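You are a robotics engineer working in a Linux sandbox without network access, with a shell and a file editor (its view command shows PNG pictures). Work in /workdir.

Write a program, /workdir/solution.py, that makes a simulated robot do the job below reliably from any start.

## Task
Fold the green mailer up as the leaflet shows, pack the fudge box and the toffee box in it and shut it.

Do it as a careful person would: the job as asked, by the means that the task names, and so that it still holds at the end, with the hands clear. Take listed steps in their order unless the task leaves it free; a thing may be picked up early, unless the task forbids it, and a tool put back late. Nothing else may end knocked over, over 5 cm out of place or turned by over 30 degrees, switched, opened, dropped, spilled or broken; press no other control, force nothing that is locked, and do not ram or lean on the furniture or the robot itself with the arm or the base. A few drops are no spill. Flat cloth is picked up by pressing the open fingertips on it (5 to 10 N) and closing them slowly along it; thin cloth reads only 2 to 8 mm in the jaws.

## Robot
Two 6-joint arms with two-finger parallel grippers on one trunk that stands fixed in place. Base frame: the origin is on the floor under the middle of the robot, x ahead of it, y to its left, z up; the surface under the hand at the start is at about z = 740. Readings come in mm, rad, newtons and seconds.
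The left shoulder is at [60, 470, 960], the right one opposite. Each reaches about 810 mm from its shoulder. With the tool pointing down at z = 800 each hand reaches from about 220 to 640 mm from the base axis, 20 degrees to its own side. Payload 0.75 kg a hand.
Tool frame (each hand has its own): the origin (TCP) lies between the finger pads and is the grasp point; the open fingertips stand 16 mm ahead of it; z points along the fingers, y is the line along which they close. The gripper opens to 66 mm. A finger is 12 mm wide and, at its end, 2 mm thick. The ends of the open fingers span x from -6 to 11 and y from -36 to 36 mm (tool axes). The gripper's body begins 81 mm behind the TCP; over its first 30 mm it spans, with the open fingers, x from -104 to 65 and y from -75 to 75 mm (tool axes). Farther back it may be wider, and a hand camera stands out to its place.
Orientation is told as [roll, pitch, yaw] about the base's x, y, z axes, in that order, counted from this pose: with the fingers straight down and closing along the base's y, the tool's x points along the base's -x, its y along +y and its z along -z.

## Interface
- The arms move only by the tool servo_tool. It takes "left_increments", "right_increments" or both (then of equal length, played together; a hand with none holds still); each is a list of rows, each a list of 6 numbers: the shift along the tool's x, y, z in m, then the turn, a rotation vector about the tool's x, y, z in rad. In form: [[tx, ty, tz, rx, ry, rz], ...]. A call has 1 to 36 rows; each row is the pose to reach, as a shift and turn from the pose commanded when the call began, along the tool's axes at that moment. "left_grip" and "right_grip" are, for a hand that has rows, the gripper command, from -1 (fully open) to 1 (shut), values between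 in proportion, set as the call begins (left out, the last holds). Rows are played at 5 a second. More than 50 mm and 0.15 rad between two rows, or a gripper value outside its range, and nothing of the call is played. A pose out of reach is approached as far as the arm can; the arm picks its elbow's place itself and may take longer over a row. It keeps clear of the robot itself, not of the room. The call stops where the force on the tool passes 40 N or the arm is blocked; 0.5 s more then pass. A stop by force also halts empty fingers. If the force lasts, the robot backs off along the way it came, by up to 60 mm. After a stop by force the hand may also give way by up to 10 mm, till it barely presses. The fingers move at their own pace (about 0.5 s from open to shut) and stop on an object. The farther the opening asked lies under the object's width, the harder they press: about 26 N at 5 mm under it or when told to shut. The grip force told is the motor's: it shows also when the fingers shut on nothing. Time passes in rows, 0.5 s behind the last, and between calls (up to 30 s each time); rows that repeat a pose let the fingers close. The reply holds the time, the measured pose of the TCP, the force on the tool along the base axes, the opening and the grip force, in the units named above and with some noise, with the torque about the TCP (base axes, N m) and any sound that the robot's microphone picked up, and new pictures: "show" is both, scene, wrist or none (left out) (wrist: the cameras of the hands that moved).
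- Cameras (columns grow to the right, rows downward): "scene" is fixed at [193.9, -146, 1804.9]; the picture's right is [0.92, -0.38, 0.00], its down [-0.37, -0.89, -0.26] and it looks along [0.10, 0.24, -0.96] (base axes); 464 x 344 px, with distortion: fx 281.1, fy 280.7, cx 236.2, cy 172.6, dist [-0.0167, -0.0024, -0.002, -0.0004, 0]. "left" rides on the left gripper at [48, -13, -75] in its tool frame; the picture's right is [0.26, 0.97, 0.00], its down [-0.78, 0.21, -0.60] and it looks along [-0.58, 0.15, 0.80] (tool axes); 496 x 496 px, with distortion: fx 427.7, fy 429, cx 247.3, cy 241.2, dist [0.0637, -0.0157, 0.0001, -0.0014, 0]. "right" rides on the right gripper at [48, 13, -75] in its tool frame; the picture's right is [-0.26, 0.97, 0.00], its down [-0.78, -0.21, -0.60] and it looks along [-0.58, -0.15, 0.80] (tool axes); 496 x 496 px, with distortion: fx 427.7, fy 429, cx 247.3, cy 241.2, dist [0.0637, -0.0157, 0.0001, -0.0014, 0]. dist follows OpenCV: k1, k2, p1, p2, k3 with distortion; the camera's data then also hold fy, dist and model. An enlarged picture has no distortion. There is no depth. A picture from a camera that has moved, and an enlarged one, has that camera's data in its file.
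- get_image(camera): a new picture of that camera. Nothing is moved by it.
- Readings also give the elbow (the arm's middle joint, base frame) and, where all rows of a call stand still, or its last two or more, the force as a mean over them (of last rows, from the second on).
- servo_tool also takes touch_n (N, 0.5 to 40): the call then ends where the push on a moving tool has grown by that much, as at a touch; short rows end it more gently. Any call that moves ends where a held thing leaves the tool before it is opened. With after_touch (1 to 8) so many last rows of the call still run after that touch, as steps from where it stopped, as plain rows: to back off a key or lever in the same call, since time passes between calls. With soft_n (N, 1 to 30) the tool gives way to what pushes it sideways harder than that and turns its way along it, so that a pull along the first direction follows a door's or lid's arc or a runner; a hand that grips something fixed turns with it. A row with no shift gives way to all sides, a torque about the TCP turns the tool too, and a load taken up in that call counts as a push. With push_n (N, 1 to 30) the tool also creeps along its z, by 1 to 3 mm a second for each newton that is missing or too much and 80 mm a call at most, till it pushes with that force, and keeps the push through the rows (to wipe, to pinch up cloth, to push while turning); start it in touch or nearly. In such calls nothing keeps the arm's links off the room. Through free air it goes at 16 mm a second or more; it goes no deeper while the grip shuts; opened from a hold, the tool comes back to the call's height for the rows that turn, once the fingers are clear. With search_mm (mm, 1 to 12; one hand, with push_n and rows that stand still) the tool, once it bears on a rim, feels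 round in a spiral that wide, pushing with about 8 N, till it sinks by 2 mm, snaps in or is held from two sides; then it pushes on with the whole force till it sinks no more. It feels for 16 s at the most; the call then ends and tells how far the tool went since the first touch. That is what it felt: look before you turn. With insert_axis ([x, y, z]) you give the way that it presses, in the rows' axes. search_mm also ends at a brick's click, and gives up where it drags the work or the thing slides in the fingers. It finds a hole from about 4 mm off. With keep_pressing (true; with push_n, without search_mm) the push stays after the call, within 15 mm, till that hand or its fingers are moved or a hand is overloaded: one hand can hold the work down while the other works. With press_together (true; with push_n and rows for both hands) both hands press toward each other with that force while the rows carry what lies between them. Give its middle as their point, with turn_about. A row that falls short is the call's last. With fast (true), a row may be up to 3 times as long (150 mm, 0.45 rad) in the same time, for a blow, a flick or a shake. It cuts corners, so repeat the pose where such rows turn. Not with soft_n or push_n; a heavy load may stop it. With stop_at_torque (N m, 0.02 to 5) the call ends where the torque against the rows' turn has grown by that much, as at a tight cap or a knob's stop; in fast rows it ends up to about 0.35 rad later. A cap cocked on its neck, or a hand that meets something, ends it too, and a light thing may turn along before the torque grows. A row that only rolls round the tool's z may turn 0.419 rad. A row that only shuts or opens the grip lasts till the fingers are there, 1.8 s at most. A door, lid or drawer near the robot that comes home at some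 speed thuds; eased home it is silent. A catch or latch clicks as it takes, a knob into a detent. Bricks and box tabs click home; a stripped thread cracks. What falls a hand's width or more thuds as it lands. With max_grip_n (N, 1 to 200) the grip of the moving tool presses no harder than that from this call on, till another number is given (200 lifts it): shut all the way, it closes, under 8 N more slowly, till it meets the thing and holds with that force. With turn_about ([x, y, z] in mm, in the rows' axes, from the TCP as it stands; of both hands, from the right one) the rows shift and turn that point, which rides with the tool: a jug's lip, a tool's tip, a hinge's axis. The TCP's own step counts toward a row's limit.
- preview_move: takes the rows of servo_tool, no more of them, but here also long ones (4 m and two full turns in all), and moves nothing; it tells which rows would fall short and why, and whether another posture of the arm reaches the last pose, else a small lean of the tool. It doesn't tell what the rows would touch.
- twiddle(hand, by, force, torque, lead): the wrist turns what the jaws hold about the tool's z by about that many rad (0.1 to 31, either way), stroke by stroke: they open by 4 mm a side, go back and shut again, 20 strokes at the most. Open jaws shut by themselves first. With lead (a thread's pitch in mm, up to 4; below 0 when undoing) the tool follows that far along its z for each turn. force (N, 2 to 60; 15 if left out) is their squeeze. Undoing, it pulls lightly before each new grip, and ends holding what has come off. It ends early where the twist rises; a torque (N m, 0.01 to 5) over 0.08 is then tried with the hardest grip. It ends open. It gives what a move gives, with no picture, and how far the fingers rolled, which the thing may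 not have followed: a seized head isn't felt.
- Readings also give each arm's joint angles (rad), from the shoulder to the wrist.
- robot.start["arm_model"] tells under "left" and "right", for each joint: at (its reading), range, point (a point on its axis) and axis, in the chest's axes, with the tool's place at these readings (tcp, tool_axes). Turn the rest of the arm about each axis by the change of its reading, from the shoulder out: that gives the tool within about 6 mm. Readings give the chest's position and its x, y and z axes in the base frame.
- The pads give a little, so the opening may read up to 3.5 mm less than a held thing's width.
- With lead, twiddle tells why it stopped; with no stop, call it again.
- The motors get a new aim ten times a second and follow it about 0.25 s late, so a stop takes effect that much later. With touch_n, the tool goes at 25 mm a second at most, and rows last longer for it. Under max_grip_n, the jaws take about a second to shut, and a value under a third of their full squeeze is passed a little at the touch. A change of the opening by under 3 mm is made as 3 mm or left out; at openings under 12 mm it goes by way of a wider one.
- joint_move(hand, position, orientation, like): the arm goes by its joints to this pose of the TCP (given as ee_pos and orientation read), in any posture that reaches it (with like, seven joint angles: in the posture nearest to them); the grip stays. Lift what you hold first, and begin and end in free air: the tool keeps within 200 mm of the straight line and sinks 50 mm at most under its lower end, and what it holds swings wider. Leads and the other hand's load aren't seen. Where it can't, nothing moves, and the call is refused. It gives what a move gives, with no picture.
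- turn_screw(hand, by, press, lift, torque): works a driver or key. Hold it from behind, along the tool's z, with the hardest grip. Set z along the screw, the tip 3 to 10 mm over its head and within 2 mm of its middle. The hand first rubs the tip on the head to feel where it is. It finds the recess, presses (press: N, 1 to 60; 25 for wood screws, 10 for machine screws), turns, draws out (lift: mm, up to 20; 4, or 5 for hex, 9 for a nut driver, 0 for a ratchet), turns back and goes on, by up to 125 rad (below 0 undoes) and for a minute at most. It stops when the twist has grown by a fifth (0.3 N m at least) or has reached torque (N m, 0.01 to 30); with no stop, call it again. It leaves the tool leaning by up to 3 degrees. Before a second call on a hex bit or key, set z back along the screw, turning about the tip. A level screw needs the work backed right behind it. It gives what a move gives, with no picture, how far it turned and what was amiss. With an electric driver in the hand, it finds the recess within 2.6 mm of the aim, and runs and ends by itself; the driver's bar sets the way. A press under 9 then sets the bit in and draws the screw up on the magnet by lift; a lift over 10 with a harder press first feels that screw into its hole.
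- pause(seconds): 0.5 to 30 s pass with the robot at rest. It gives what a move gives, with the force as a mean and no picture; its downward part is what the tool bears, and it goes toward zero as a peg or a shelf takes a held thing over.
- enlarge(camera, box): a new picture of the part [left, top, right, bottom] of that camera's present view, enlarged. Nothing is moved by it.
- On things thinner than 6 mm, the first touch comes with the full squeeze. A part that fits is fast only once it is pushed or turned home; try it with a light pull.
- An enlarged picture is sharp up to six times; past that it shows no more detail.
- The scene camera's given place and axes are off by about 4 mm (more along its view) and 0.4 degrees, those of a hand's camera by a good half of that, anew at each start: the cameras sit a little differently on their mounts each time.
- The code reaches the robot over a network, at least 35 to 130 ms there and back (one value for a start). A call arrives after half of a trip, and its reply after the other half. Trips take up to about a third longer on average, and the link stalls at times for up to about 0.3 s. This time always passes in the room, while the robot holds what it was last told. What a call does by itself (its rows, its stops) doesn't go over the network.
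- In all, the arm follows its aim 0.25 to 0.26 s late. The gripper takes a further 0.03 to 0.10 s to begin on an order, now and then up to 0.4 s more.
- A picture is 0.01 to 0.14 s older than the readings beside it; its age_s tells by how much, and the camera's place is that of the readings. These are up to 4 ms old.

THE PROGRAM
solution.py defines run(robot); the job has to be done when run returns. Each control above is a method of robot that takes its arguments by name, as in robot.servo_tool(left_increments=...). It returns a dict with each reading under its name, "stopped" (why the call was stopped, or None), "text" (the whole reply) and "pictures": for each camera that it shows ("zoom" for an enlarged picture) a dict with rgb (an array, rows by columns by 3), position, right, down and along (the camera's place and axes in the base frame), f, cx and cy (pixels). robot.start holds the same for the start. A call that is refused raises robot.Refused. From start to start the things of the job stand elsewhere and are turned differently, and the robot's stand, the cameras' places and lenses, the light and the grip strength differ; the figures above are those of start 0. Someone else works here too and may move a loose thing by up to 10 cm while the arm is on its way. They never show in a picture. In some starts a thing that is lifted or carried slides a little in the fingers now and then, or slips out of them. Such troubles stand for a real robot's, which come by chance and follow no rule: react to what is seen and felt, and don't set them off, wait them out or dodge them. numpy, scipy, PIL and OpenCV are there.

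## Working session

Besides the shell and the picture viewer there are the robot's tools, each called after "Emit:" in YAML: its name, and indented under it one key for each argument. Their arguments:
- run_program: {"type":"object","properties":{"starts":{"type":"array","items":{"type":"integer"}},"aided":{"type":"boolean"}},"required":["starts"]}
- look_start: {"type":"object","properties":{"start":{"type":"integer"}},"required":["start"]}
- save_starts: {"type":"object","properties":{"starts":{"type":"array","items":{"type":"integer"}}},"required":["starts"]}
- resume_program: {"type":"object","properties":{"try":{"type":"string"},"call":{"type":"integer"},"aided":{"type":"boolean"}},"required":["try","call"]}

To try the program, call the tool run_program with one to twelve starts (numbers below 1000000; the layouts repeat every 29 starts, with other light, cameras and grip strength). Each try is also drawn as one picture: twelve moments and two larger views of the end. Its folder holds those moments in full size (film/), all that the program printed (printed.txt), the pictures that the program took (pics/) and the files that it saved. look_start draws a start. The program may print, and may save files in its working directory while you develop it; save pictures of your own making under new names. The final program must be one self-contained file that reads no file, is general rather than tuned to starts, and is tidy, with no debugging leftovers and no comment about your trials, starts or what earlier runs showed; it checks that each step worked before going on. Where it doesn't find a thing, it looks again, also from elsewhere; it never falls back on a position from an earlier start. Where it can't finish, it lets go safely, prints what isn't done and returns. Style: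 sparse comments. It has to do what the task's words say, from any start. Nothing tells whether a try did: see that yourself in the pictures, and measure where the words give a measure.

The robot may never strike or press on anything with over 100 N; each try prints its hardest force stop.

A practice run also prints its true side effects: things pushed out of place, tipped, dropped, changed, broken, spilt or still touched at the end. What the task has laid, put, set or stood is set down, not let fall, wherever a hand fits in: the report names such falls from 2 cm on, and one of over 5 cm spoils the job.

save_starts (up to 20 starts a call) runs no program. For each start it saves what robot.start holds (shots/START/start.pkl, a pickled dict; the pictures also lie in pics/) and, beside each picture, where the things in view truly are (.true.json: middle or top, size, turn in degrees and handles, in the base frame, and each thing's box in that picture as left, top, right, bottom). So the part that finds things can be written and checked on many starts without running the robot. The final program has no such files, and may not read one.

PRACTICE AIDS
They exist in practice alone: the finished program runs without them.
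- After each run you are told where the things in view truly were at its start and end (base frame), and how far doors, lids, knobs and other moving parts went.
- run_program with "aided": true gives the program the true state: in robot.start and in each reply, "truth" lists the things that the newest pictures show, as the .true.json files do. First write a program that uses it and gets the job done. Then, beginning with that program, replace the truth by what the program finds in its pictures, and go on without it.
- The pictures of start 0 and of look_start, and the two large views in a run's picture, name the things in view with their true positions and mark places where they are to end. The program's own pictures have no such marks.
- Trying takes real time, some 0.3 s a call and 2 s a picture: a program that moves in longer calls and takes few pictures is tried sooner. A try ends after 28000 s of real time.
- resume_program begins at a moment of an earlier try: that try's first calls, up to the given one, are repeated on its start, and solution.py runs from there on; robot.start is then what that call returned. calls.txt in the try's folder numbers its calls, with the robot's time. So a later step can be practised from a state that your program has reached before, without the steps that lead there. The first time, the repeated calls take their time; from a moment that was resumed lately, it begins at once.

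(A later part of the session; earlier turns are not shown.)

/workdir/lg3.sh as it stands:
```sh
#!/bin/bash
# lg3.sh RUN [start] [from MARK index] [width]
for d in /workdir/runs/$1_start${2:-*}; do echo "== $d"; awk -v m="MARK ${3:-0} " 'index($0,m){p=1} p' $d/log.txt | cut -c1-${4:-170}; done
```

```bash
cd /workdir && grep -E "drag|press_down" runs/067_start18/trace.txt | head -50; echo; sed -n '/^#27[3-9] /,/^#30[0-3] /p' runs/067_start15/trace.txt | cut -c1-200 | head -30; echo; ./lg3.sh 067 2 8; grep " 8 " runs/067_start2/trace.txt | cut -c1-210
```

```text
#42 0 press_down:2<slide_to:18 r [43,-50,10] F[2,0,4] g0.0 
#43 0 press_down:3<slide_to:18 r [42,-51,1] F[2,0,3] g0.0 
#44 0 press_down:4<slide_to:18 r [41,-56,-6] F[3,2,8] g0.0 
#45 0 drag:12<slide_to:19 r [47,-57,-7] F[-4,-10,9] g0.0 
#57 0 press_down:2<slide_to:18 r [42,-51,8] F[2,0,3] g0.0 
#58 0 press_down:3<slide_to:18 r [41,-53,-1] F[-1,-2,3] g0.0 
#59 0 press_down:4<slide_to:18 r [41,-58,-6] F[4,3,11] g0.0 
#60 0 drag:12<slide_to:19 r [46,-58,-7] F[-5,-10,7] g0.0 
#72 0 press_down:2<slide_to:18 r [41,-53,8] F[1,0,3] g0.0 
#73 0 press_down:3<slide_to:18 r [41,-51,0] F[-4,-5,4] g0.0 
#74 0 press_down:4<slide_to:18 r [41,-55,-6] F[4,2,6] g0.0 
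#75 0 drag:12<slide_to:19 r [45,-58,-7] F[-5,-10,8] g0.0 
#87 0 press_down:2<slide_to:18 r [43,-52,7] F[2,2,3] g0.0 
#88 0 press_down:3<slide_to:18 r [44,-50,0] F[-4,-4,2] g0.0 
#89 0 press_down:4<slide_to:18 r [44,-54,-6] F[5,5,11] g0.0 
#90 0 drag:12<slide_to:19 r [46,-58,-7] F[-4,-11,8] g0.0 
#102 0 press_down:2<slide_to:18 r [45,-51,9] F[2,1,4] g0.0 
#103 0 press_down:3<slide_to:18 r [44,-51,1] F[-4,-6,3] g0.0 
#104 0 press_down:4<slide_to:18 r [45,-56,-6] F[4,6,12] g0.0 
#105 0 drag:12<slide_to:19 r [47,-56,-7] F[-6,-12,11] g0.0 
#154 0 press_down:2<slide_to:18 r [42,-51,6] F[1,1,3] g0.0 
#155 0 press_down:3<slide_to:18 r [43,-49,0] F[-5,-5,6] g0.0 
#156 0 press_down:4<slide_to:18 r [42,-49,0] F[3,4,24] g0.0 
#157 0 drag:12<slide_to:19 r [48,-54,0] F[-5,-13,17] g0.0 
#169 0 press_down:2<slide_to:18 l [54,158,9] F[0,0,3] g0.0 r [55,-159,5] F[-2,-5,3] g0.0 
#170 0 press_down:3<slide_to:18 l [53,158,5] F[-10,10,8] g0.0 r [54,-160,0] F[1,0,8] g0.0 
#171 0 press_down:4<slide_to:18 l [53,158,4] F[8,-4,18] g0.0 r [54,-160,0] F[1,3,22] g0.0 
#172 0 drag:12<slide_to:19 l [54,156,5] F[10,-6,2] g0.0 r [48,-163,-1] F[-12,-7,17] g0.0 
#184 0 press_down:2<slide_to:18 l [53,157,11] F[2,-1,3] g0.0 r [56,-161,9] F[2,2,4] g0.0 
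#185 0 press_down:3<slide_to:18 l [54,157,5] F[1,0,8] g0.0 r [54,-162,0] F[2,1,3] g0.0 
#186 0 press_down:4<slide_to:18 l [54,158,5] F[6,-4,14] g0.0 r [54,-163,-1] F[2,3,17] g0.0 
#187 0 drag:12<slide_to:19 l [53,156,5] F[9,-7,4] g0.0 r [44,-167,-4] F[-17,-11,16] g0.0 
#199 0 press_down:2<slide_to:18 l [53,158,11] F[3,-1,4] g0.0 r [54,-163,7] F[2,2,4] g0.0 
#200 0 press_down:3<slide_to:18 l [53,158,5] F[2,1,8] g0.0 r [55,-161,0] F[-5,-5,5] g0.0 
#201 0 press_down:4<slide_to:18 l [53,158,5] F[5,-1,17] g0.0 r [55,-161,-1] F[3,4,20] g0.0 
#202 0 drag:12<slide_to:19 l [51,158,5] F[8,-7,2] g0.0 r [43,-163,-4] F[-14,-9,17] g0.0 
#214 0 press_down:2<slide_to:18 l [52,159,11] F[2,-1,3] g0.0 r [53,-162,8] F[2,2,5] g0.0 
#215 0 press_down:3<slide_to:18 l [53,158,5] F[-6,7,7] g0.0 r [52,-162,0] F[1,1,4] g0.0 
#216 0 press_down:4<slide_to:18 l [53,158,5] F[3,1,19] g0.0 r [52,-162,0] F[6,8,16] g0.0 
#217 0 drag:12<slide_to:19 l [53,156,5] F[4,-5,18] g0.0 r [44,-163,-1] F[-14,-9,17] g0.0 

#275 8 press_down:2<hold:12 l [-6,44,10] F[-5,7,3] g0.0 (381,12,-5.5) F85 B88 l1 t- |e88,85 s0,0,- w1 |e87,88 s-,-,0 w0
#278 8 press_down:3<hold:12 l [-5,43,2] F[-4,6,4] g0.0 (381,12,-5.5) F85 B88 l1 t- |e88,85 s0,0,- w1 |e87,88 s-,-,0 w0
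#281 8 press_down:4<hold:12 l [-5,43,1] F[6,-9,16] g0.0 (381,13,-5.5) F85 B87 l1 t- |e88,85 s0,0,- w1 |e87,88 s-,-,0 w0
#282 8 reach:4<curl_side:14 l [-6,44,1] F[7,-10,15] g0.0 r [-8,-233,84] F[2,1,4] g65.7 
#285 8 take_up:8<curl_side:16 l [-6,44,1] F[8,-10,15] g0.0 r [-8,-225,10] F[-4,-4,4] g65.7 (380,13,-5.4) F85 B87 l1 t- |e88,85 s0,0,- w1 |e87,88 s0,0,0 w-
#288 8 take_up:9<curl_side:16 l [-6,44,1] F[5,-8,16] g0.0 r [-8,-221,4] F[-11,-17,18] g66.0 (380,13,-5.4) F85 B87 l1 t- |e88,85 s0,-,- w1 |e87,88 s0,0,0 w-
#291 8 take_up:12<curl_side:16 l [-6,45,1] F[4,-5,18] g0.0 r [-6,-215,16] F[-3,-6,-6] g66.0 (380,14,-5.1) F85 B87 l1 t- |e88,85 s0,-,- w1 |e87,88 s3,2,2 w-
#294 8 take_up:13<curl_side:16 l [-6,45,1] F[4,-4,18] g0.0 r [-7,-204,49] F[0,-7,-4] g66.0 (380,14,-5.3) F85 B87 l1 t- |e88,85 s0,-,- w- |e87,88 s4,16,15 w0
#297 8 take_up:14<curl_side:16 l [-7,45,1] F[3,-6,18] g0.0 r [-9,-239,57] F[6,6,-4] g65.7 (380,15,-5.3) F85 B87 l1 t- |e88,85 s0,-,- w- |e87,88 s0,1,0 w0
#306 8 let_go:6 r [-8,-242,57] F[5,4,-3] g65.7 (380,15,-5.3) F85 B87 l1 t- |e88,85 s0,0,- w- |e87,88 s0,1,0 w-
#309 8 let_go:7 r [-7,-244,71] F[-2,-1,-5] g65.7 (380,15,-5.3) F85 B87 l1 t- |e88,85 s0,0,- w- |e87,- s0,1,0 w0
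#312 8 let_go:6 r [-5,-244,72] F[-2,0,-5] g65.7 (380,15,-5.3) F85 B87 l1 t- |e88,85 s0,0,- w- |e87,- s0,1,0 w0
#315 8 let_go:7 r [-4,-250,116] F[0,0,-6] g65.7 (380,15,-5.2) F85 B87 l1 t- |e88,85 s0,0,- w1 |e87,- s-,1,0 w0
#318 8 let_go:10 r [-4,-250,132] F[-1,-1,-6] g65.7 (380,15,-5.2) F85 B87 l1 t- |e88,85 s0,0,- w1 |e87,88 s-,-,0 w0
#321 8 let_go:6 l [-5,43,1] F[0,0,6] g0.0 (380,15,-5.2) F85 B87 l1 t- |e88,85 s0,0,- w1 |e87,88 s-,-,0 w0
#324 8 let_go:7 l [-7,45,17] F[5,-8,-6] g0.0 (380,15,-5.0) F85 B87 l1 t- |e88,85 s0,0,- w1 |e87,88 s-,-,0 w0
#327 8 let_go:6 l [-7,46,18] F[6,-9,-4] g0.0 (380,15,-5.0) F85 B87 l1 t- |e88,85 s0,0,- w1 |e87,88 s-,-,0 w0
#330 8 let_go:7 l [-16,53,63] F[5,-8,-4] g0.0 (380,15,-5.0) F85 B87 l1 t- |e88,85 s0,0,- w1 |e87,- s-,1,0 w0
#333 8 let_go:10 l [-16,53,136] F[-1,0,-5] g0.0 (380,15,-5.1) F85 B87 l1 t0 |e88,85 s0,-,- w1 |e-,- s0,1,0 w0
#334 8 stand_aside:3<let_go:11 l [-42,232,144] F[-6,3,0] g0.0 r [5,-266,144] F[4,3,-2] g65.7 
#338 8 stand_aside:3<side_wall:8 r [3,-266,144] F[7,3,-1] g65.7 
#339 8 reach:4<hold:10 l [-23,58,91] F[-5,9,0] g0.0 
#345 8 press_down:2<hold:12 l [-7,44,10] F[-6,7,2] g0.0 (380,15,-5.0) F85 B87 l1 t- |e88,85 s0,0,- w1 |e87,88 s-,-,0 w0
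#348 8 press_down:3<hold:12 l [-6,44,2] F[-6,7,4] g0.0 (380,15,-5.0) F85 B87 l1 t- |e88,85 s0,0,- w1 |e87,88 s-,-,0 w0
#351 8 press_down:4<hold:12 l [-6,44,1] F[3,-5,15] g0.0 (379,16,-5.2) F85 B87 l1 t- |e88,85 s0,0,- w1 |e87,88 s-,-,0 w0
#352 8 reach:4<curl_side:14 l [-6,44,1] F[5,-7,15] g0.0 r [-8,-233,84] F[2,1,3] g65.7 
#355 8 take_up:8<curl_side:16 l [-6,44,1] F[4,-7,14] g0.0 r [-8,-226,9] F[-5,-5,2] g65.7 (379,17,-5.0) F85 B87 l1 t- |e88,85 s0,0,- w1 |e87,88 s0,1,0 w-
#358 8 take_up:9<curl_side:16 l [-6,45,1] F[3,-6,15] g0.0 r [-8,-220,4] F[-10,-16,18] g66.0 (379,17,-5.1) F85 B87 l1 t- |e88,85 s0,-,- w1 |e87,88 s0,1,0 w-
#361 8 take_up:12<curl_side:16 l [-7,46,1] F[5,-7,20] g0.0 r [-7,-214,17] F[-2,-7,-6] g66.0 (379,18,-4.9) F85 B86 l1 t- |e88,85 s0,-,- w1 |e87,88 s2,5,2 w-
#364 8 take_up:13<curl_side:16 l [-7,46,1] F[5,-6,18] g0.0 r [-7,-202,51] F[0,-7,-4] g66.0 (379,18,-4.9) F85 B86 l1 t- |e88,85 s0,-,- w- |e87,88 s4,18,15 w0

== /workdir/runs/067_start2
#261 MARK 8 the right side wall t 455 Fmax [19.0, 13.0]
#269    (375,5,-5.0) F83 B88 l0 t0 |e87,82 s0,0,- w1 |e-,- s-,0,0 w0
#297    (375,5,-4.9) F83 B88 l0 t- |e87,82 s0,0,- w- |e88,85 s0,0,0 w0
#297 SETBACK the right side wall | a side flap stays flat [([-2.6, 47.0, 1.8], [1.0, -2.0, 18.0], 0.0), ([-10.0, -235.9, 58.7], [7.0, 6.0, -3.0], 65.9)]
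#300    (375,5,-4.9) F83 B88 l0 t- |e87,82 s0,0,- w- |e88,85 s0,0,0 w0
#334    (375,6,-5.0) F- B- l- t- |e87,82 s0,0,0 w1 |e88,85 s0,0,0 w0
#339    (375,6,-5.0) F83 B88 l0 t0 |e87,82 s0,0,- w1 |e-,- s-,0,0 w0
#367    (376,10,-4.6) F83 B87 l0 t- |e87,82 s0,0,- w- |e88,85 s0,7,1 w0
#409    (374,8,-4.6) F83 B86 l0 t- |e87,82 s0,0,- w- |e88,85 s28,44,3 w0
#427 >> stopped in row 3 (right hand): the held thing left the tool; the commanded pose is now the measured one
#429 SETBACK the right side wall | stopped in row 3 (right hand): the held thing left the tool; the commanded pose is now the measured one [([-3.9, 47.1, 1.9], [-1.0, 3.0
#432    (374,8,-4.8) F86 B86 l0 t- |e87,82 s0,0,- w- |e90,90 s90,99,38 w0
#466    (373,9,-5.0) F- B- l- t- |e87,82 s0,0,0 w1 |e88,85 s50,58,17 w0
#262 8 stand_aside:3<side_wall:8 l [-2,51,2] F[2,-3,18] g0.0 r [8,-254,143] F[-8,-4,0] g19.9 
#263 8 lift_off:3<hold:6 l [0,52,11] F[1,-1,-6] g0.0 
#264 8 lift_off:4<hold:6 l [-15,73,110] F[7,-8,-2] g0.0 
#265 8 reach:4<hold:10 l [-36,245,144] F[-6,4,-1] g0.0 
#266 8 reach:4<hold:10 l [-19,61,90] F[-7,8,1] g0.0 
#272 8 press_down:2<hold:12 l [-3,48,8] F[-6,7,2] g0.0 (375,5,-5.0) F83 B88 l0 t- |e87,82 s0,0,0 w1 |e88,- s-,-,0 w0
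#275 8 press_down:3<hold:12 l [-3,46,2] F[-6,8,4] g0.0 (375,4,-4.8) F83 B88 l0 t- |e87,82 s0,0,0 w1 |e88,- s-,-,0 w0
#278 8 press_down:4<hold:12 l [-3,47,2] F[1,-2,15] g0.0 (375,5,-4.8) F83 B88 l0 t- |e87,82 s0,0,0 w1 |e88,- s-,-,0 w0
#279 8 reach:4<curl_side:14 l [-3,47,2] F[1,-2,17] g0.0 r [-11,-230,88] F[2,0,3] g65.9 
#282 8 take_up:8<curl_side:16 l [-3,47,2] F[0,-2,16] g0.0 r [-11,-222,11] F[-5,-4,4] g65.9 (375,5,-5.0) F83 B88 l0 t- |e87,82 s0,0,- w- |e88,85 s0,0,0 w-
#285 8 take_up:9<curl_side:16 l [-2,47,2] F[0,-3,18] g0.0 r [-10,-216,5] F[-9,-15,12] g65.9 (375,5,-4.9) F83 B88 l0 t- |e87,82 s0,0,- w- |e88,85 s0,0,0 w-
#288 8 take_up:12<curl_side:16 l [-2,47,2] F[0,-1,19] g0.0 r [-9,-201,23] F[0,1,-6] g65.9 (375,5,-4.9) F83 B88 l- t- |e87,82 s0,0,- w- |e88,85 s0,0,0 w0
#291 8 take_up:13<curl_side:16 l [-2,47,2] F[1,-2,19] g0.0 r [-13,-189,54] F[-1,-2,-5] g65.9 (375,5,-4.9) F83 B88 l- t- |e87,82 s0,0,- w- |e88,85 s0,0,0 w0
#294 8 take_up:14<curl_side:16 l [-2,47,2] F[1,-2,18] g0.0 r [-9,-236,59] F[7,6,-3] g65.9 (375,5,-4.9) F83 B88 l0 t- |e87,82 s0,0,- w- |e88,85 s0,0,0 w-
#303 8 let_go:6 r [-9,-234,59] F[7,6,-3] g65.9 (375,5,-4.9) F83 B88 l0 t- |e87,82 s0,0,- w- |e88,85 s0,0,0 w0
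#306 8 let_go:7 r [-10,-235,74] F[-2,0,-6] g65.9 (375,5,-4.9) F83 B88 l0 t- |e87,82 s0,0,- w- |e88,85 s0,0,0 w0
#309 8 let_go:6 r [-10,-233,75] F[-2,0,-5] g65.9 (375,5,-4.9) F83 B88 l0 t- |e87,82 s0,0,- w- |e88,85 s0,0,0 w0
#312 8 let_go:7 r [-11,-242,120] F[-1,-1,-6] g65.9 (375,5,-5.0) F83 B88 l0 t- |e87,82 s0,0,0 w1 |e88,- s-,0,0 w0
#315 8 let_go:10 r [-11,-242,135] F[-1,-1,-6] g65.9 (375,5,-5.0) F83 B88 l0 t- |e87,82 s0,0,0 w1 |e88,- s-,0,0 w0
#318 8 let_go:6 l [-3,47,2] F[1,-1,8] g0.0 (375,5,-4.8) F83 B88 l0 t- |e87,82 s0,0,0 w1 |e88,- s-,0,0 w0
#321 8 let_go:7 l [-3,51,16] F[7,-8,-5] g0.0 (375,6,-5.0) F83 B88 l0 t- |e87,82 s0,0,0 w1 |e88,- s-,0,0 w0
#324 8 let_go:6 l [-2,54,16] F[6,-8,-4] g0.0 (375,6,-5.0) F83 B88 l0 t- |e87,82 s0,0,0 w1 |e88,- s-,0,0 w0
#327 8 let_go:7 l [-9,61,59] F[7,-8,-5] g0.0 (375,6,-5.0) F83 B88 l0 t- |e87,82 s0,0,0 w1 |e-,- s-,0,0 w0
#330 8 let_go:10 l [-10,60,134] F[0,1,-5] g0.0 (375,6,-5.1) F83 B88 l0 t0 |e87,82 s0,-,- w1 |e-,- s0,0,0 w0
#331 8 stand_aside:3<let_go:11 l [-36,244,145] F[-8,2,-1] g0.0 r [7,-255,145] F[6,3,-1] g65.9 
#335 8 stand_aside:3<side_wall:8 r [7,-255,145] F[-8,-4,-2] g65.9 
#336 8 reach:4<hold:10 l [-21,60,88] F[-6,8,1] g0.0 
#342 8 press_down:2<hold:12 l [-5,47,9] F[-5,8,3] g0.0 (375,6,-5.0) F83 B88 l0 t- |e87,82 s0,0,0 w1 |e88,- s-,-,0 w0
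#345 8 press_down:3<hold:12 l [-4,46,2] F[-6,8,4] g0.0 (375,6,-4.8) F83 B88 l0 t- |e87,82 s0,0,0 w1 |e88,- s-,-,0 w0
#348 8 press_down:4<hold:12 l [-4,47,2] F[3,-9,16] g0.0 (375,6,-5.0) F83 B88 l0 t- |e87,82 s0,0,0 w1 |e88,- s-,-,0 w0
#349 8 reach:4<curl_side:14 l [-4,47,2] F[3,-9,17] g0.0 r [-11,-231,86] F[2,1,3] g65.9 
#352 8 take_up:8<curl_side:16 l [-4,47,2] F[4,-9,16] g0.0 r [-12,-222,11] F[-5,-6,3] g65.9 (375,6,-4.9) F83 B88 l0 t- |e87,82 s0,0,- w- |e88,85 s0,0,0 w-
#355 8 take_up:9<curl_side:16 l [-4,47,2] F[5,-9,19] g0.0 r [-11,-217,2] F[-8,-13,7] g65.9 (375,6,-4.8) F83 B88 l0 t- |e87,82 s0,0,- w- |e88,85 s0,0,0 w-
#358 8 take_up:12<curl_side:16 l [-3,51,2] F[3,-5,23] g0.0 r [-10,-213,13] F[0,-10,-6] g65.9 (376,9,-4.6) F83 B87 l0 t- |e87,82 s0,0,- w- |e88,85 s3,2,1 w-
#361 8 take_up:13<curl_side:16 l [-3,51,2] F[4,-5,21] g0.0 r [-11,-196,52] F[1,-8,-4] g65.9 (376,10,-4.6) F83 B87 l- t- |e87,82 s0,0,- w- |e88,85 s1,25,16 w0
#364 8 take_up:14<curl_side:16 l [-3,51,2] F[3,-5,21] g0.0 r [-10,-237,60] F[7,5,-3] g65.9 (376,10,-4.6) F83 B87 l0 t- |e87,82 s0,0,- w- |e88,85 s0,7,1 w-
#370 8 curl_side:20<side_wall:11 l [-4,47,2] F[2,-5,21] g0.0 r [-40,-238,38] F[-4,-2,6] g65.9 (376,10,-4.6) F83 B87 l0 t- |e87,82 s0,0,- w1 |e88,85 s0,7,1 w-
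#373 8 curl_side:21<side_wall:11 l [-4,47,2] F[2,-5,20] g0.0 r [-39,-217,29] F[-5,-4,4] g65.9 (376,10,-4.6) F83 B87 l0 t- |e87,82 s0,0,- w1 |e88,85 s1,8,2 w-
#376 8 curl_side:22<side_wall:11 l [-4,47,2] F[2,-5,19] g0.0 r [-39,-197,58] F[-6,-6,4] g65.9 (376,10,-4.6) F83 B87 l0 t- |e87,82 s0,0,- w- |e88,85 s9,14,7 w0
#379 8 curl_side:23<side_wall:11 l [-4,47,2] F[2,-5,19] g0.0 r [-38,-206,47] F[3,3,2] g33.2 (376,10,-4.6) F83 B87 l0 t- |e87,82 s0,0,- w1 |e88,85 s10,14,7 w-
#382 8 curl_side:24<side_wall:11 l [-5,45,2] F[1,-5,19] g0.0 r [-39,-211,47] F[6,15,-1] g2.1 (374,8,-5.1) F83 B87 l0 t- |e87,82 s0,0,- w1 |e88,85 s17,12,6 w-
#385 8 curl_side:28<side_wall:11 l [-6,44,2] F[0,-6,18] g0.0 r [-42,-199,61] F[-1,-2,-4] g2.1 (373,7,-5.3) F83 B87 l0 t- |e87,82 s0,0,- w- |e88,85 s21,22,13 w0
#388 8 curl_side:28<side_wall:11 l [-5,45,2] F[0,-4,20] g0.0 r [-41,-185,71] F[-6,-10,2] g2.1 (373,8,-5.0) F83 B87 l0 t- |e87,82 s0,0,- w- |e88,85 s25,37,14 w0
#391 8 curl_side:28<side_wall:11 l [-5,45,2] F[0,-4,20] g0.0 r [-40,-166,74] F[-6,-13,3] g2.1 (374,8,-4.9) F83 B87 l0 t- |e87,82 s0,0,- w- |e88,85 s26,59,13 w0
#394 8 curl_side:28<side_wall:11 l [-5,45,2] F[0,-5,20] g0.0 r [-40,-144,68] F[-8,-17,3] g2.1 (374,8,-4.8) F83 B87 l0 t- |e87,82 s0,0,- w- |e88,85 s28,90,10 w0
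#397 8 curl_side:30<side_wall:11 l [-5,45,2] F[-1,-3,22] g0.0 r [-40,-114,99] F[-7,-15,-4] g2.1 (374,8,-4.6) F83 B86 l0 t- |e87,82 s0,0,- w- |e88,86 s65,53,8 w0
#400 8 curl_side:31<side_wall:11 l [-5,45,2] F[-1,-4,19] g0.0 r [-40,-160,89] F[4,12,-6] g2.1 (374,8,-4.6) F83 B86 l0 t- |e87,82 s0,0,- w- |e88,85 s40,48,6 w0
#403 8 fingers:1<curl_side:32 l [-5,45,2] F[0,-4,18] g0.0 r [-37,-163,90] F[5,8,-3] g33.2 (374,8,-4.6) F83 B86 l0 t- |e87,82 s0,0,- w- |e88,85 s32,47,4 w0
#406 8 curl_side:33<side_wall:11 l [-5,45,2] F[0,-4,19] g0.0 r [-47,-158,142] F[-1,-2,-4] g33.2 (374,8,-4.6) F83 B86 l0 t- |e87,82 s0,0,- w- |e88,85 s28,44,3 w0
#412 8 side_wall:12 l [-4,47,2] F[0,-4,20] g0.0 r [-29,-223,63] F[2,2,3] g65.9 (374,8,-4.6) F83 B86 l0 t- |e87,82 s0,0,- w1 |e88,85 s28,44,3 w-
#415 8 side_wall:13 l [-4,47,2] F[0,-4,17] g0.0 r [-28,-126,55] F[-6,-7,7] g65.9 (374,8,-4.8) F83 B86 l0 t- |e87,82 s0,0,- w- |e91,86 s64,95,10 w0
#417 8 wait:1<side_wall:15 l [-4,47,2] F[0,-4,19] g0.0 (374,8,-4.8) F84 B86 l0 t- |e87,82 s0,0,- w- |e93,86 s65,95,10 w0
#420 8 side_wall:16 l [-4,47,2] F[-1,-4,19] g0.0 r [-27,-77,60] F[-5,-8,4] g65.9 (374,8,-4.8) F85 B86 l0 t- |e87,82 s0,0,- w- |e99,90 s90,86,16 w0
#423 8 side_wall:20 l [-4,47,2] F[0,-4,19] g0.0 r [-27,-79,51] F[1,4,6] g65.9 (374,8,-4.8) F85 B86 l- t- |e87,82 s0,0,- w- |e98,90 s90,83,28 w0
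#426 8 side_wall:20 l [-4,47,2] F[0,-3,20] g0.0 r [-26,-83,40] F[1,3,5] g56.9 (374,8,-4.8) F86 B86 l0 t- |e87,82 s0,0,- w- |e91,90 s90,97,27 w0
#429 8 side_wall:20 l [-4,47,2] F[-1,3,5] g0.0 r [-26,-88,31] F[1,2,2] g47.0 (374,8,-4.8) F86 B86 l0 t- |e87,82 s0,0,- w- |e90,90 s90,99,38 w0
#435 8 let_go:6 r [-26,-88,30] F[3,5,3] g61.1 (374,8,-4.8) F86 B86 l0 t- |e87,82 s0,0,- w- |e90,90 s90,99,34 w0
#438 8 let_go:7 r [-28,-87,48] F[5,7,-4] g61.3 (374,8,-4.8) F86 B86 l0 t- |e87,82 s0,0,- w- |e89,89 s87,91,27 w0
#441 8 let_go:6 r [-29,-87,51] F[2,4,-4] g65.9 (374,8,-4.8) F86 B86 l0 t- |e87,82 s0,0,- w- |e89,89 s86,90,26 w0
#444 8 let_go:7 r [-39,-88,96] F[0,-2,-6] g65.9 (374,8,-4.9) F86 B86 l0 t- |e87,82 s0,0,- w- |e88,85 s53,60,17 w0
#447 8 let_go:10 r [-40,-88,135] F[0,-3,-5] g65.9 (374,8,-4.9) F86 B86 l- t- |e87,82 s0,0,- w- |e88,85 s50,58,17 w0
#450 8 let_go:6 l [-4,47,2] F[0,-2,4] g0.0 (374,9,-4.9) F86 B86 l- t- |e87,82 s0,0,- w- |e88,85 s50,58,17 w0
#453 8 let_go:7 l [-7,49,19] F[6,-8,-5] g0.0 (373,9,-4.9) F86 B86 l- t- |e87,82 s0,0,- w- |e88,85 s50,58,17 w0
#456 8 let_go:6 l [-8,50,20] F[5,-6,-6] g0.0 (373,9,-4.9) F86 B86 l- t- |e87,82 s0,0,- w- |e88,85 s50,58,17 w0
#459 8 let_go:7 l [-16,56,64] F[6,-8,-4] g0.0 (373,9,-4.9) F86 B86 l0 t- |e87,82 s0,-,- w1 |e88,- s50,58,17 w0
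#462 8 let_go:10 l [-16,57,136] F[0,1,-6] g0.0 (373,9,-4.9) F86 B- l0 t0 |e87,82 s-,-,- w1 |e88,85 s50,58,17 w0
#463 8 stand_aside:3<let_go:11 l [-34,239,145] F[-6,2,0] g0.0 r [6,-258,144] F[-5,-2,-1] g65.9 
```

```bash
cd /workdir && cat exp/g.py; cat exp/kit.py; cat exp/y1.py; cat exp/smoke.py; cat exp/dry.py
```

```text
def side(b,arm,holder,u=-28,lean=12,stage=0):
    n=arm.name; seen=[f'{n} outer wall',f'{n} wall top',f'{n} inner wall']; cams=('scene',n)
    def see(tag): say(arm,tag,b.M); brief('',*seen,'back wall','front wall',cams=(n,))
    def ex(o,t,i): expect(**{f'{n} outer':o,f'{n} top':t,f'{n} inner':i})
    if stage<1:
        fl=Flap(['left top','left inner'],(-10,250.5),(0,1),0)
        swing(b,{arm:at([-10,230,70],hand(0,8,90))},grip=-1)
        raise_(b,arm,fl,42,8,3); refind(b,'P1',cams); mark(b)
    if stage<2:
        R0=hand(0,50,90)@ry(-5)
        def Z(v,z,g=66): return at([-12,v,z],R0,TIP+[0,g/2,0])
        def Q(a,r,g=66): return Z(TOP_V+r*cos(a)+1.3*sin(a),1.3+r*sin(a)-1.3*cos(a),g)
        def G(a,s,r=46): return on('left inner',-12,INNER_V+r,1.3,rx(-90)@DOWN@ry(-5),left_outer=a,left_top=s-15,left_inner=15)
        def F(a,s,f=7): return push(b,arm,G(a,s),[0,-f*cos(a),-f*sin(a)])
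        go(b,{arm:[Z(275,30),Z(262,12)]}); go(b,{arm:[Z(256,3.5),Z(241,3.5)]},step=4)
        ex(0,25,15); go(b,{arm:[Q(8,64),Q(20,65),Q(32,63),Q(38,52)]},step=7); see('scoop')
        go(b,{arm:Q(38,52,33)},grip=0,step=8); go(b,{arm:G(10,28)},grip=1,step=8,rest=2); see('gripped')
        for a,s,f in ((12,45,8),(14,62,8),(16,82,6),(18,108,3)):
            ex(a,s-15,15); b.move({arm:F(a,s,f)},step=8,turn=5); see(f'{a},{s}')
        ex(58,55,15); go(b,{arm:[G(30,95),G(45,82),G(58,70)]},step=12); see('raised')
        ex(28,45,15); go(b,{arm:[G(45,68),G(30,66)]},step=15); go(b,{arm:G(30,66)},grip=0,rest=2); go(b,{arm:G(30,66,100)}); refind(b,'free',cams); mark(b)
    def H(t): return hand(0,t,90)@ry(-lean)
    def S(z,g,out=0,t=0): return at([u,109.8+out,z],H(t),TIP+[0,g/2,0])
    def I(v,z,t): return at([u,v,z],H(t),TIP-[0,33,0])
    swing(b,{arm:[I(215,130,45),I(205,88,52)]},grip=-1)
    ex(45,90,0)
    for k in ((150,92,50),(117,92,45),(104,81,40),(101,70,35)): go(b,{arm:I(*k)},step=10,turn=4); see(str(k))
    TAP.pause(seconds=10)
    ex(90,90,0)
    go(b,{arm:[I(80,73,28),I(60,72,20),I(47,69,13),S(55,66,2)]},step=10,turn=4); see('t0')
    ex(90,90,90)
    for g,z,g1 in ((66,46,57),(57,35,47),(47,26,37),(37,19,30),(30,13,24)):
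        go(b,{arm:S(z,g1)},grip=1-g/33,step=5)
        if b.reply['stopped']: return
    see('closed'); mark(b); go(b,{arm:S(11,14)},grip=1,rest=3); see('pinch')
    for k in range(3):
        if arm.gap<10 and not DRY: break
        go(b,{arm:[S(11,arm.gap,0,10),S(11,9,0,10),S(11,9)]},turn=4,rest=1); see('wiggle')
    go(b,{arm:[at([u,105,14],H(0)),at([u,105,85],H(0))]},grip=.1); see('out')
    go(b,{arm:at([u,102.5,80],H(0))},grip=1,rest=1); T=at([u,102.5,72],H(0)); go(b,{arm:T},step=4); b.move({arm:push(b,arm,T,[0,0,-12])},step=5,rest=2); see('pressed')
    go(b,{arm:[T,at([u,110,100],H(0))]}); refind(b,'done',cams); mark(b)
def carry(b,arm,name,to):
    if DRY: c,y=([381,320],-11) if name[0]=='f' else ([325,-384],-127)
    else: x=things(TAP.get_image(camera='scene'))[name]; c,y=x['centre'],x['yaw']; log(x)
    y=wrap(y+90*arm.side*.5,180)-90*arm.side*.5
    def P(c,y,z): return at([c[0],c[1],TABLE+z],rz(y)@DOWN)
    b.move({arm:[P(c,y,110),P(c,y,35)]},grip=-1); b.move({arm:P(c,y,5)},step=10); b.move({arm:P(c,y,5)},grip=1,rest=5,max_grip_n=12); say(arm,'grip')
    b.move({arm:[P(c,y,40),P(to,to[2],40)]}); b.move({arm:P(to,to[2],4)},step=8); b.move({arm:P(to,to[2],4)},grip=-1,rest=2,max_grip_n=200); b.move({arm:P(to,to[2],90)})
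import sys,glob,pickle,functools
for f in sorted(glob.glob('/workdir/src/[abc]_*.py')): exec(open(f).read())
from scipy.spatial import cKDTree
SW=BOXES; exec(open('/workdir/exp/chk.py').read()); BOXES=[]
hand_points=functools.lru_cache(None)(hand_points)
class Sight(Motion): pass
for f in sorted(glob.glob('/workdir/src/[ef]_*.py')): exec(compile(open(f).read(),f,'exec'))
_st=pickle.load(open('/workdir/shots/11/start.pkl','rb')); L,R=Arm('left',_st),Arm('right',_st)
LIM=np.array([(-3,3),(-1.85,1.25),(0.3,3.05),(-3.1,3.1),(.3,2.2),(-3.1,3.1)])
def A(**k): return {crease(n):v for n,v in k.items()}
def both(**k): return {crease(n,s):v for n,v in k.items() for s in('left','right')}
def score(arm,T,ang,gap=0,touch=(),other=None,M=WORK_PLACE):
    W=M@mirror(arm,T); q=arm.ik(W); d=clear(arm,W,gap,M,ang,other)
    d={k:v for k,v in d.items() if not(k[0]=='finger' and k[1] in touch)}
    m=np.minimum(q-LIM[:,0],LIM[:,1]-q)*100; d['joint',f'q{m.argmin()}']=m.min()
    k=min(d,key=d.get); return d[k],k,q
def tree(arm,T,gap=0,M=WORK_PLACE): return cKDTree(apply(M@mirror(arm,T),np.vstack(list(hand_points(arm.side,gap).values()))))
def show(arm,T,ang,tag='',**k):
    s,key,q=score(arm,T,ang,**k); print(tag,round(s),key,np.round(np.degrees(q)).astype(int).tolist())
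def search(f,lo,hi,n=150,keep=3,seed=0,polish=60):
    rng=np.random.default_rng(seed); lo,hi=np.array(lo,float),np.array(hi,float)
    X=rng.uniform(lo,hi,(n,len(lo))); S=np.array([f(x)[0] for x in X]); out=[]
    for i in np.argsort(-S)[:keep]:
        x,s=X[i],S[i]
        for j in range(polish):
            y=np.clip(x+rng.normal(size=len(x))*(hi-lo)*.08*(1-j/polish*.8),lo,hi); t=f(y)[0]
            if t>s: x,s=y,t
        print(np.round(x).astype(int).tolist(),round(s,1),f(x)[1]); out.append(x)
    return out
def worst(it): return min(it,key=lambda r:r[0])[:2]
def limb(arm,W):
    e,w,Rr=arm.links(arm.ik(W)); return np.array([w+(e-w)*s for s in np.linspace(0,1,16)])
def limb_clear(arm,W,M,ang,r=38):
    P=limb(arm,W); Fr=unfold(ang); best=(99,'')
    for n in PANELS:
        Q=apply(inv(M@Fr[n]),P); i=np.clip(np.round(Q[:,:2]+[400,450]).astype(int),0,899)
        best=min(best,(np.hypot(_SD[n][i[:,0],i[:,1]],Q[:,2]).min()-r,('arm',n)))
    return best
def run_(robot):
    b=begin(robot); arm=b.left
    b.hold(b.right,ON_LID,18)
    wing=Flap(["wing"],(212,156.4),(0,1))
    b.reach(arm,wing.touch(0,0,25,50),gap=OPEN)
    for inward,tilt,down,over,err in ((9,4,3,4,0),(9,7,3,4,0),(9,4,3,4,3),(9,4,3,4,-3),(6,4,3,4,0),(12,4,3,4,0),(9,4,5,4,0),(9,4,2,6,0),(9,12,3,4,0)):
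        shift=np.zeros(3)
        def touch(a,off=0,up=0):
            F=wing.frame(a); p=apply(F,wing.edge)+F[:3,:3]@wing.outward*off; p[2]=max(p[2],0)+up
            return at(p+shift+[0,err,0],hand(0,tilt),finger(OPEN))
        def push(a,d=0): return b.pushing(arm,touch(a),wing.force(a,inward,2*min(1,a/12))-[0,0,d])
        b.go(arm,touch(0,14,20),touch(0,8,7)); b.go(arm,touch(0,8,-2),step=4)
        b.go(arm,*[b.pushing(arm,touch(0,o),[0,-down*.8,-down]) for o in (7,4,1,-over/2,-over)],step=4,rest=1); peek(f'{inward},{tilt},{down},{over},{err} slid',arm,'wing',pt=finger(OPEN))
        shift=apply(inv(b.frame)@arm.pose,finger(OPEN))-apply(touch(0),finger(OPEN))
        b.go(arm,push(0,3),push(0),step=4); peek('   pre',arm,'wing',pt=finger(OPEN))
        b.go(arm,push(3),push(6),push(9),step=4); peek('   9',arm,'wing',pt=finger(OPEN))
        b.go(arm,touch(6,10),touch(0,20,25),step=15); b.look()
import sys,pickle,json,os
os.makedirs('/tmp/smoke',exist_ok=True); os.chdir('/tmp/smoke')
exec(compile(open('/workdir/solution.py').read(),'solution.py','exec'))
_B=BOXES; exec(open('/workdir/exp/chk.py').read()); BOXES=_B
S=sys.argv[1]; st=pickle.load(open(f'/workdir/shots/{S}/start.pkl','rb'))
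TT={}
for c in('scene','left','right'): TT.update({t['name']:t for t in json.load(open(f'/workdir/shots/{S}/pics/000_{c}.true.json'))['things']})
class Fake(Dry):
    def reply(s):
        r=super().reply(); r['pictures']=dict(st['pictures'],zoom=st['pictures']['scene']); r['truth']=[dict(t) for t in TT.values()]; return r
    def servo_tool(s,**k):
        for i,a in enumerate(s.arms):
            if a.name+'_increments' in k:
                r=np.array(k[a.name+'_increments'][-1]); s.cur[i]=s.cur[i]@pose(r[:3]*1000,rot(r[3:])); s.gap[i]=48 if k.get('max_grip_n')==12 or s.gap[i]==48 and k[a.name+'_grip']==1 else max(2,33*(1-k[a.name+'_grip']))
        return s.reply()
run(Fake(st))
import sys,glob,pickle,inspect,functools,json
for f in sorted(glob.glob('/workdir/src/[abc]_*.py')): exec(open(f).read())
from scipy.spatial import cKDTree
SW=BOXES; exec(open('/workdir/exp/chk.py').read()); BOXES=SW
hand_points=functools.lru_cache(None)(hand_points)
START=int(sys.argv[1]); lo,hi=int(sys.argv[2]),int(sys.argv[3])
TT={}
for c in('scene','left','right'): TT.update({t['name']:t for t in json.load(open(f'/workdir/shots/{START}/pics/000_{c}.true.json'))['things']})
class Sight(Motion):
    def __init__(s,r):
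        super().__init__(r); s.angles={n:0. for n in PANELS if n!='base'}; m=TT['green mailer']; s.frame=on_table(*m['centre'][:2],m['yaw']+90)
        s.box={n:on_table(*TT[n+' box']['centre'][:2],TT[n+' box']['yaw']) for n in BOXES}
    def look(s,e={}): s.angles.update(e)
    def find_box(s,n,arm=None): return s.box[n]
    def calibrate(s): pass
for f in sorted(glob.glob('/workdir/src/[efg]_*.py')): exec(compile(open(f).read(),f,'exec'))
Arm.lead=lambda s,q:np.zeros(6); Arm.bearing=lambda s,T,F:T; Packing.still_held=lambda *a:None
_park=Packing.park
def park(s,n):
    k=R.n; _park(s,n)
    if R.n>k: s.box[n]=on_table(PARKING_X,np.sign(s.box[n][1,3])*PARKING_Y,0)
Packing.park=park
def clear2(arm,T,gap,M,ang,other):
    out={}; Fr=unfold(ang)
    for part,P in hand_points(arm.side,round(gap)).items():
        W=apply(T,P); out[part,'table']=W[:,2].min()-TABLE
        out[part,'plate']=np.hypot(np.maximum(W[:,0]-182,0),np.maximum(W[:,2]-832,0)).min()
        low=W[W[:,2]<TABLE+30]
        if len(low) and 0<job.at<14: R.low=max(R.low,np.abs(low[:,1]).max())
        for n in PANELS:
            Q=apply(inv(M@Fr[n]),W); i=np.clip(np.round(Q[:,:2]+[400,450]).astype(int),0,899)
            out[part,n]=np.hypot(_SD[n][i[:,0],i[:,1]],np.maximum(np.abs(Q[:,2]-CARD/2)-CARD/2,0)).min()
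        out[part,'hand']=other.query(W,distance_upper_bound=30)[0].min()
    return out
class Dry2(Dry):
    low=0
    def servo_tool(s,**k):
        s.n+=1; base=list(s.cur); N=len(k.get('left_increments') or k['right_increments']); s.t+=N/5+.5; worst={}; notes=set()
        st=[f for f in inspect.stack(0)]; transit=any(f.function in('travel',) for f in st); where=[f'{f.function}:{f.lineno}' for f in st if 'f_fold' in f.filename or 'g_pack' in f.filename][0]
        for j in range(N):
            old=list(s.cur)
            for i,a in enumerate(s.arms):
                if a.name+'_increments' in k:
                    r=np.array(k[a.name+'_increments'][j]); s.cur[i]=base[i]@pose(r[:3]*1000,rot(r[3:])); s.gap[i]=max(1.8,33*(1-k[a.name+'_grip']))
            s.poses.append((list(s.cur),list(s.gap),job.frame,dict(job.angles)))
            if not lo<=job.at<=hi: continue
            for i,a in enumerate(s.arms):
                if a.name+'_increments' not in k: continue
                q=a.ik(s.cur[i]); o=s.arms[1-i]
                if norm(a.fk(q)[:3,3]-s.cur[i][:3,3])>.5 or q[2]<.4: notes.add(f'{a.name[0]} REACH')
                for jj,(l,h) in enumerate([(-3,3),(-1.8,1.22),(0,3.05),(-3,3),(.15,2.17),(-3.05,3.05)]):
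                    if not l<q[jj]<h: notes.add(f'{a.name[0]} LIMIT q{jj}')
                if np.abs(q-a.ik(old[i])).max()>.45: notes.add(f'{a.name[0]} JUMP')
                tree=cKDTree(apply(s.cur[1-i],np.vstack(list(hand_points(o.side,round(s.gap[1-i])).values()))))
                for key,d in clear2(a,s.cur[i],s.gap[i],job.frame,job.angles,tree).items():
                    key=(a.name[0],)+key; worst[key]=min(worst.get(key,99),d)
        x=[f'{h}.{p}~{n.replace("left ","L").replace("right ","R")}:{d:.0f}' for (h,p,n),d in worst.items() if d<10 and(p!='finger' or n in('hand','plate') or transit and d<6)]
        if x or notes: print(where,'T' if transit else '',len(s.poses),*sorted(notes),*x[:7])
        return s.reply()
    def pause(s,seconds): s.t+=seconds; return s.reply()
DRY=R=Dry2(pickle.load(open(f'/workdir/shots/{START}/start.pkl','rb'))); job=Packing(R)
for i,(name,step) in enumerate(job.steps()[:hi+1]):
    job.at=i
    if i>=lo: print('==',i,name,round(R.t),round(R.low))
    step()
print(R.t,R.n)
if len(sys.argv)>4: draw(eval(sys.argv[4]))
```

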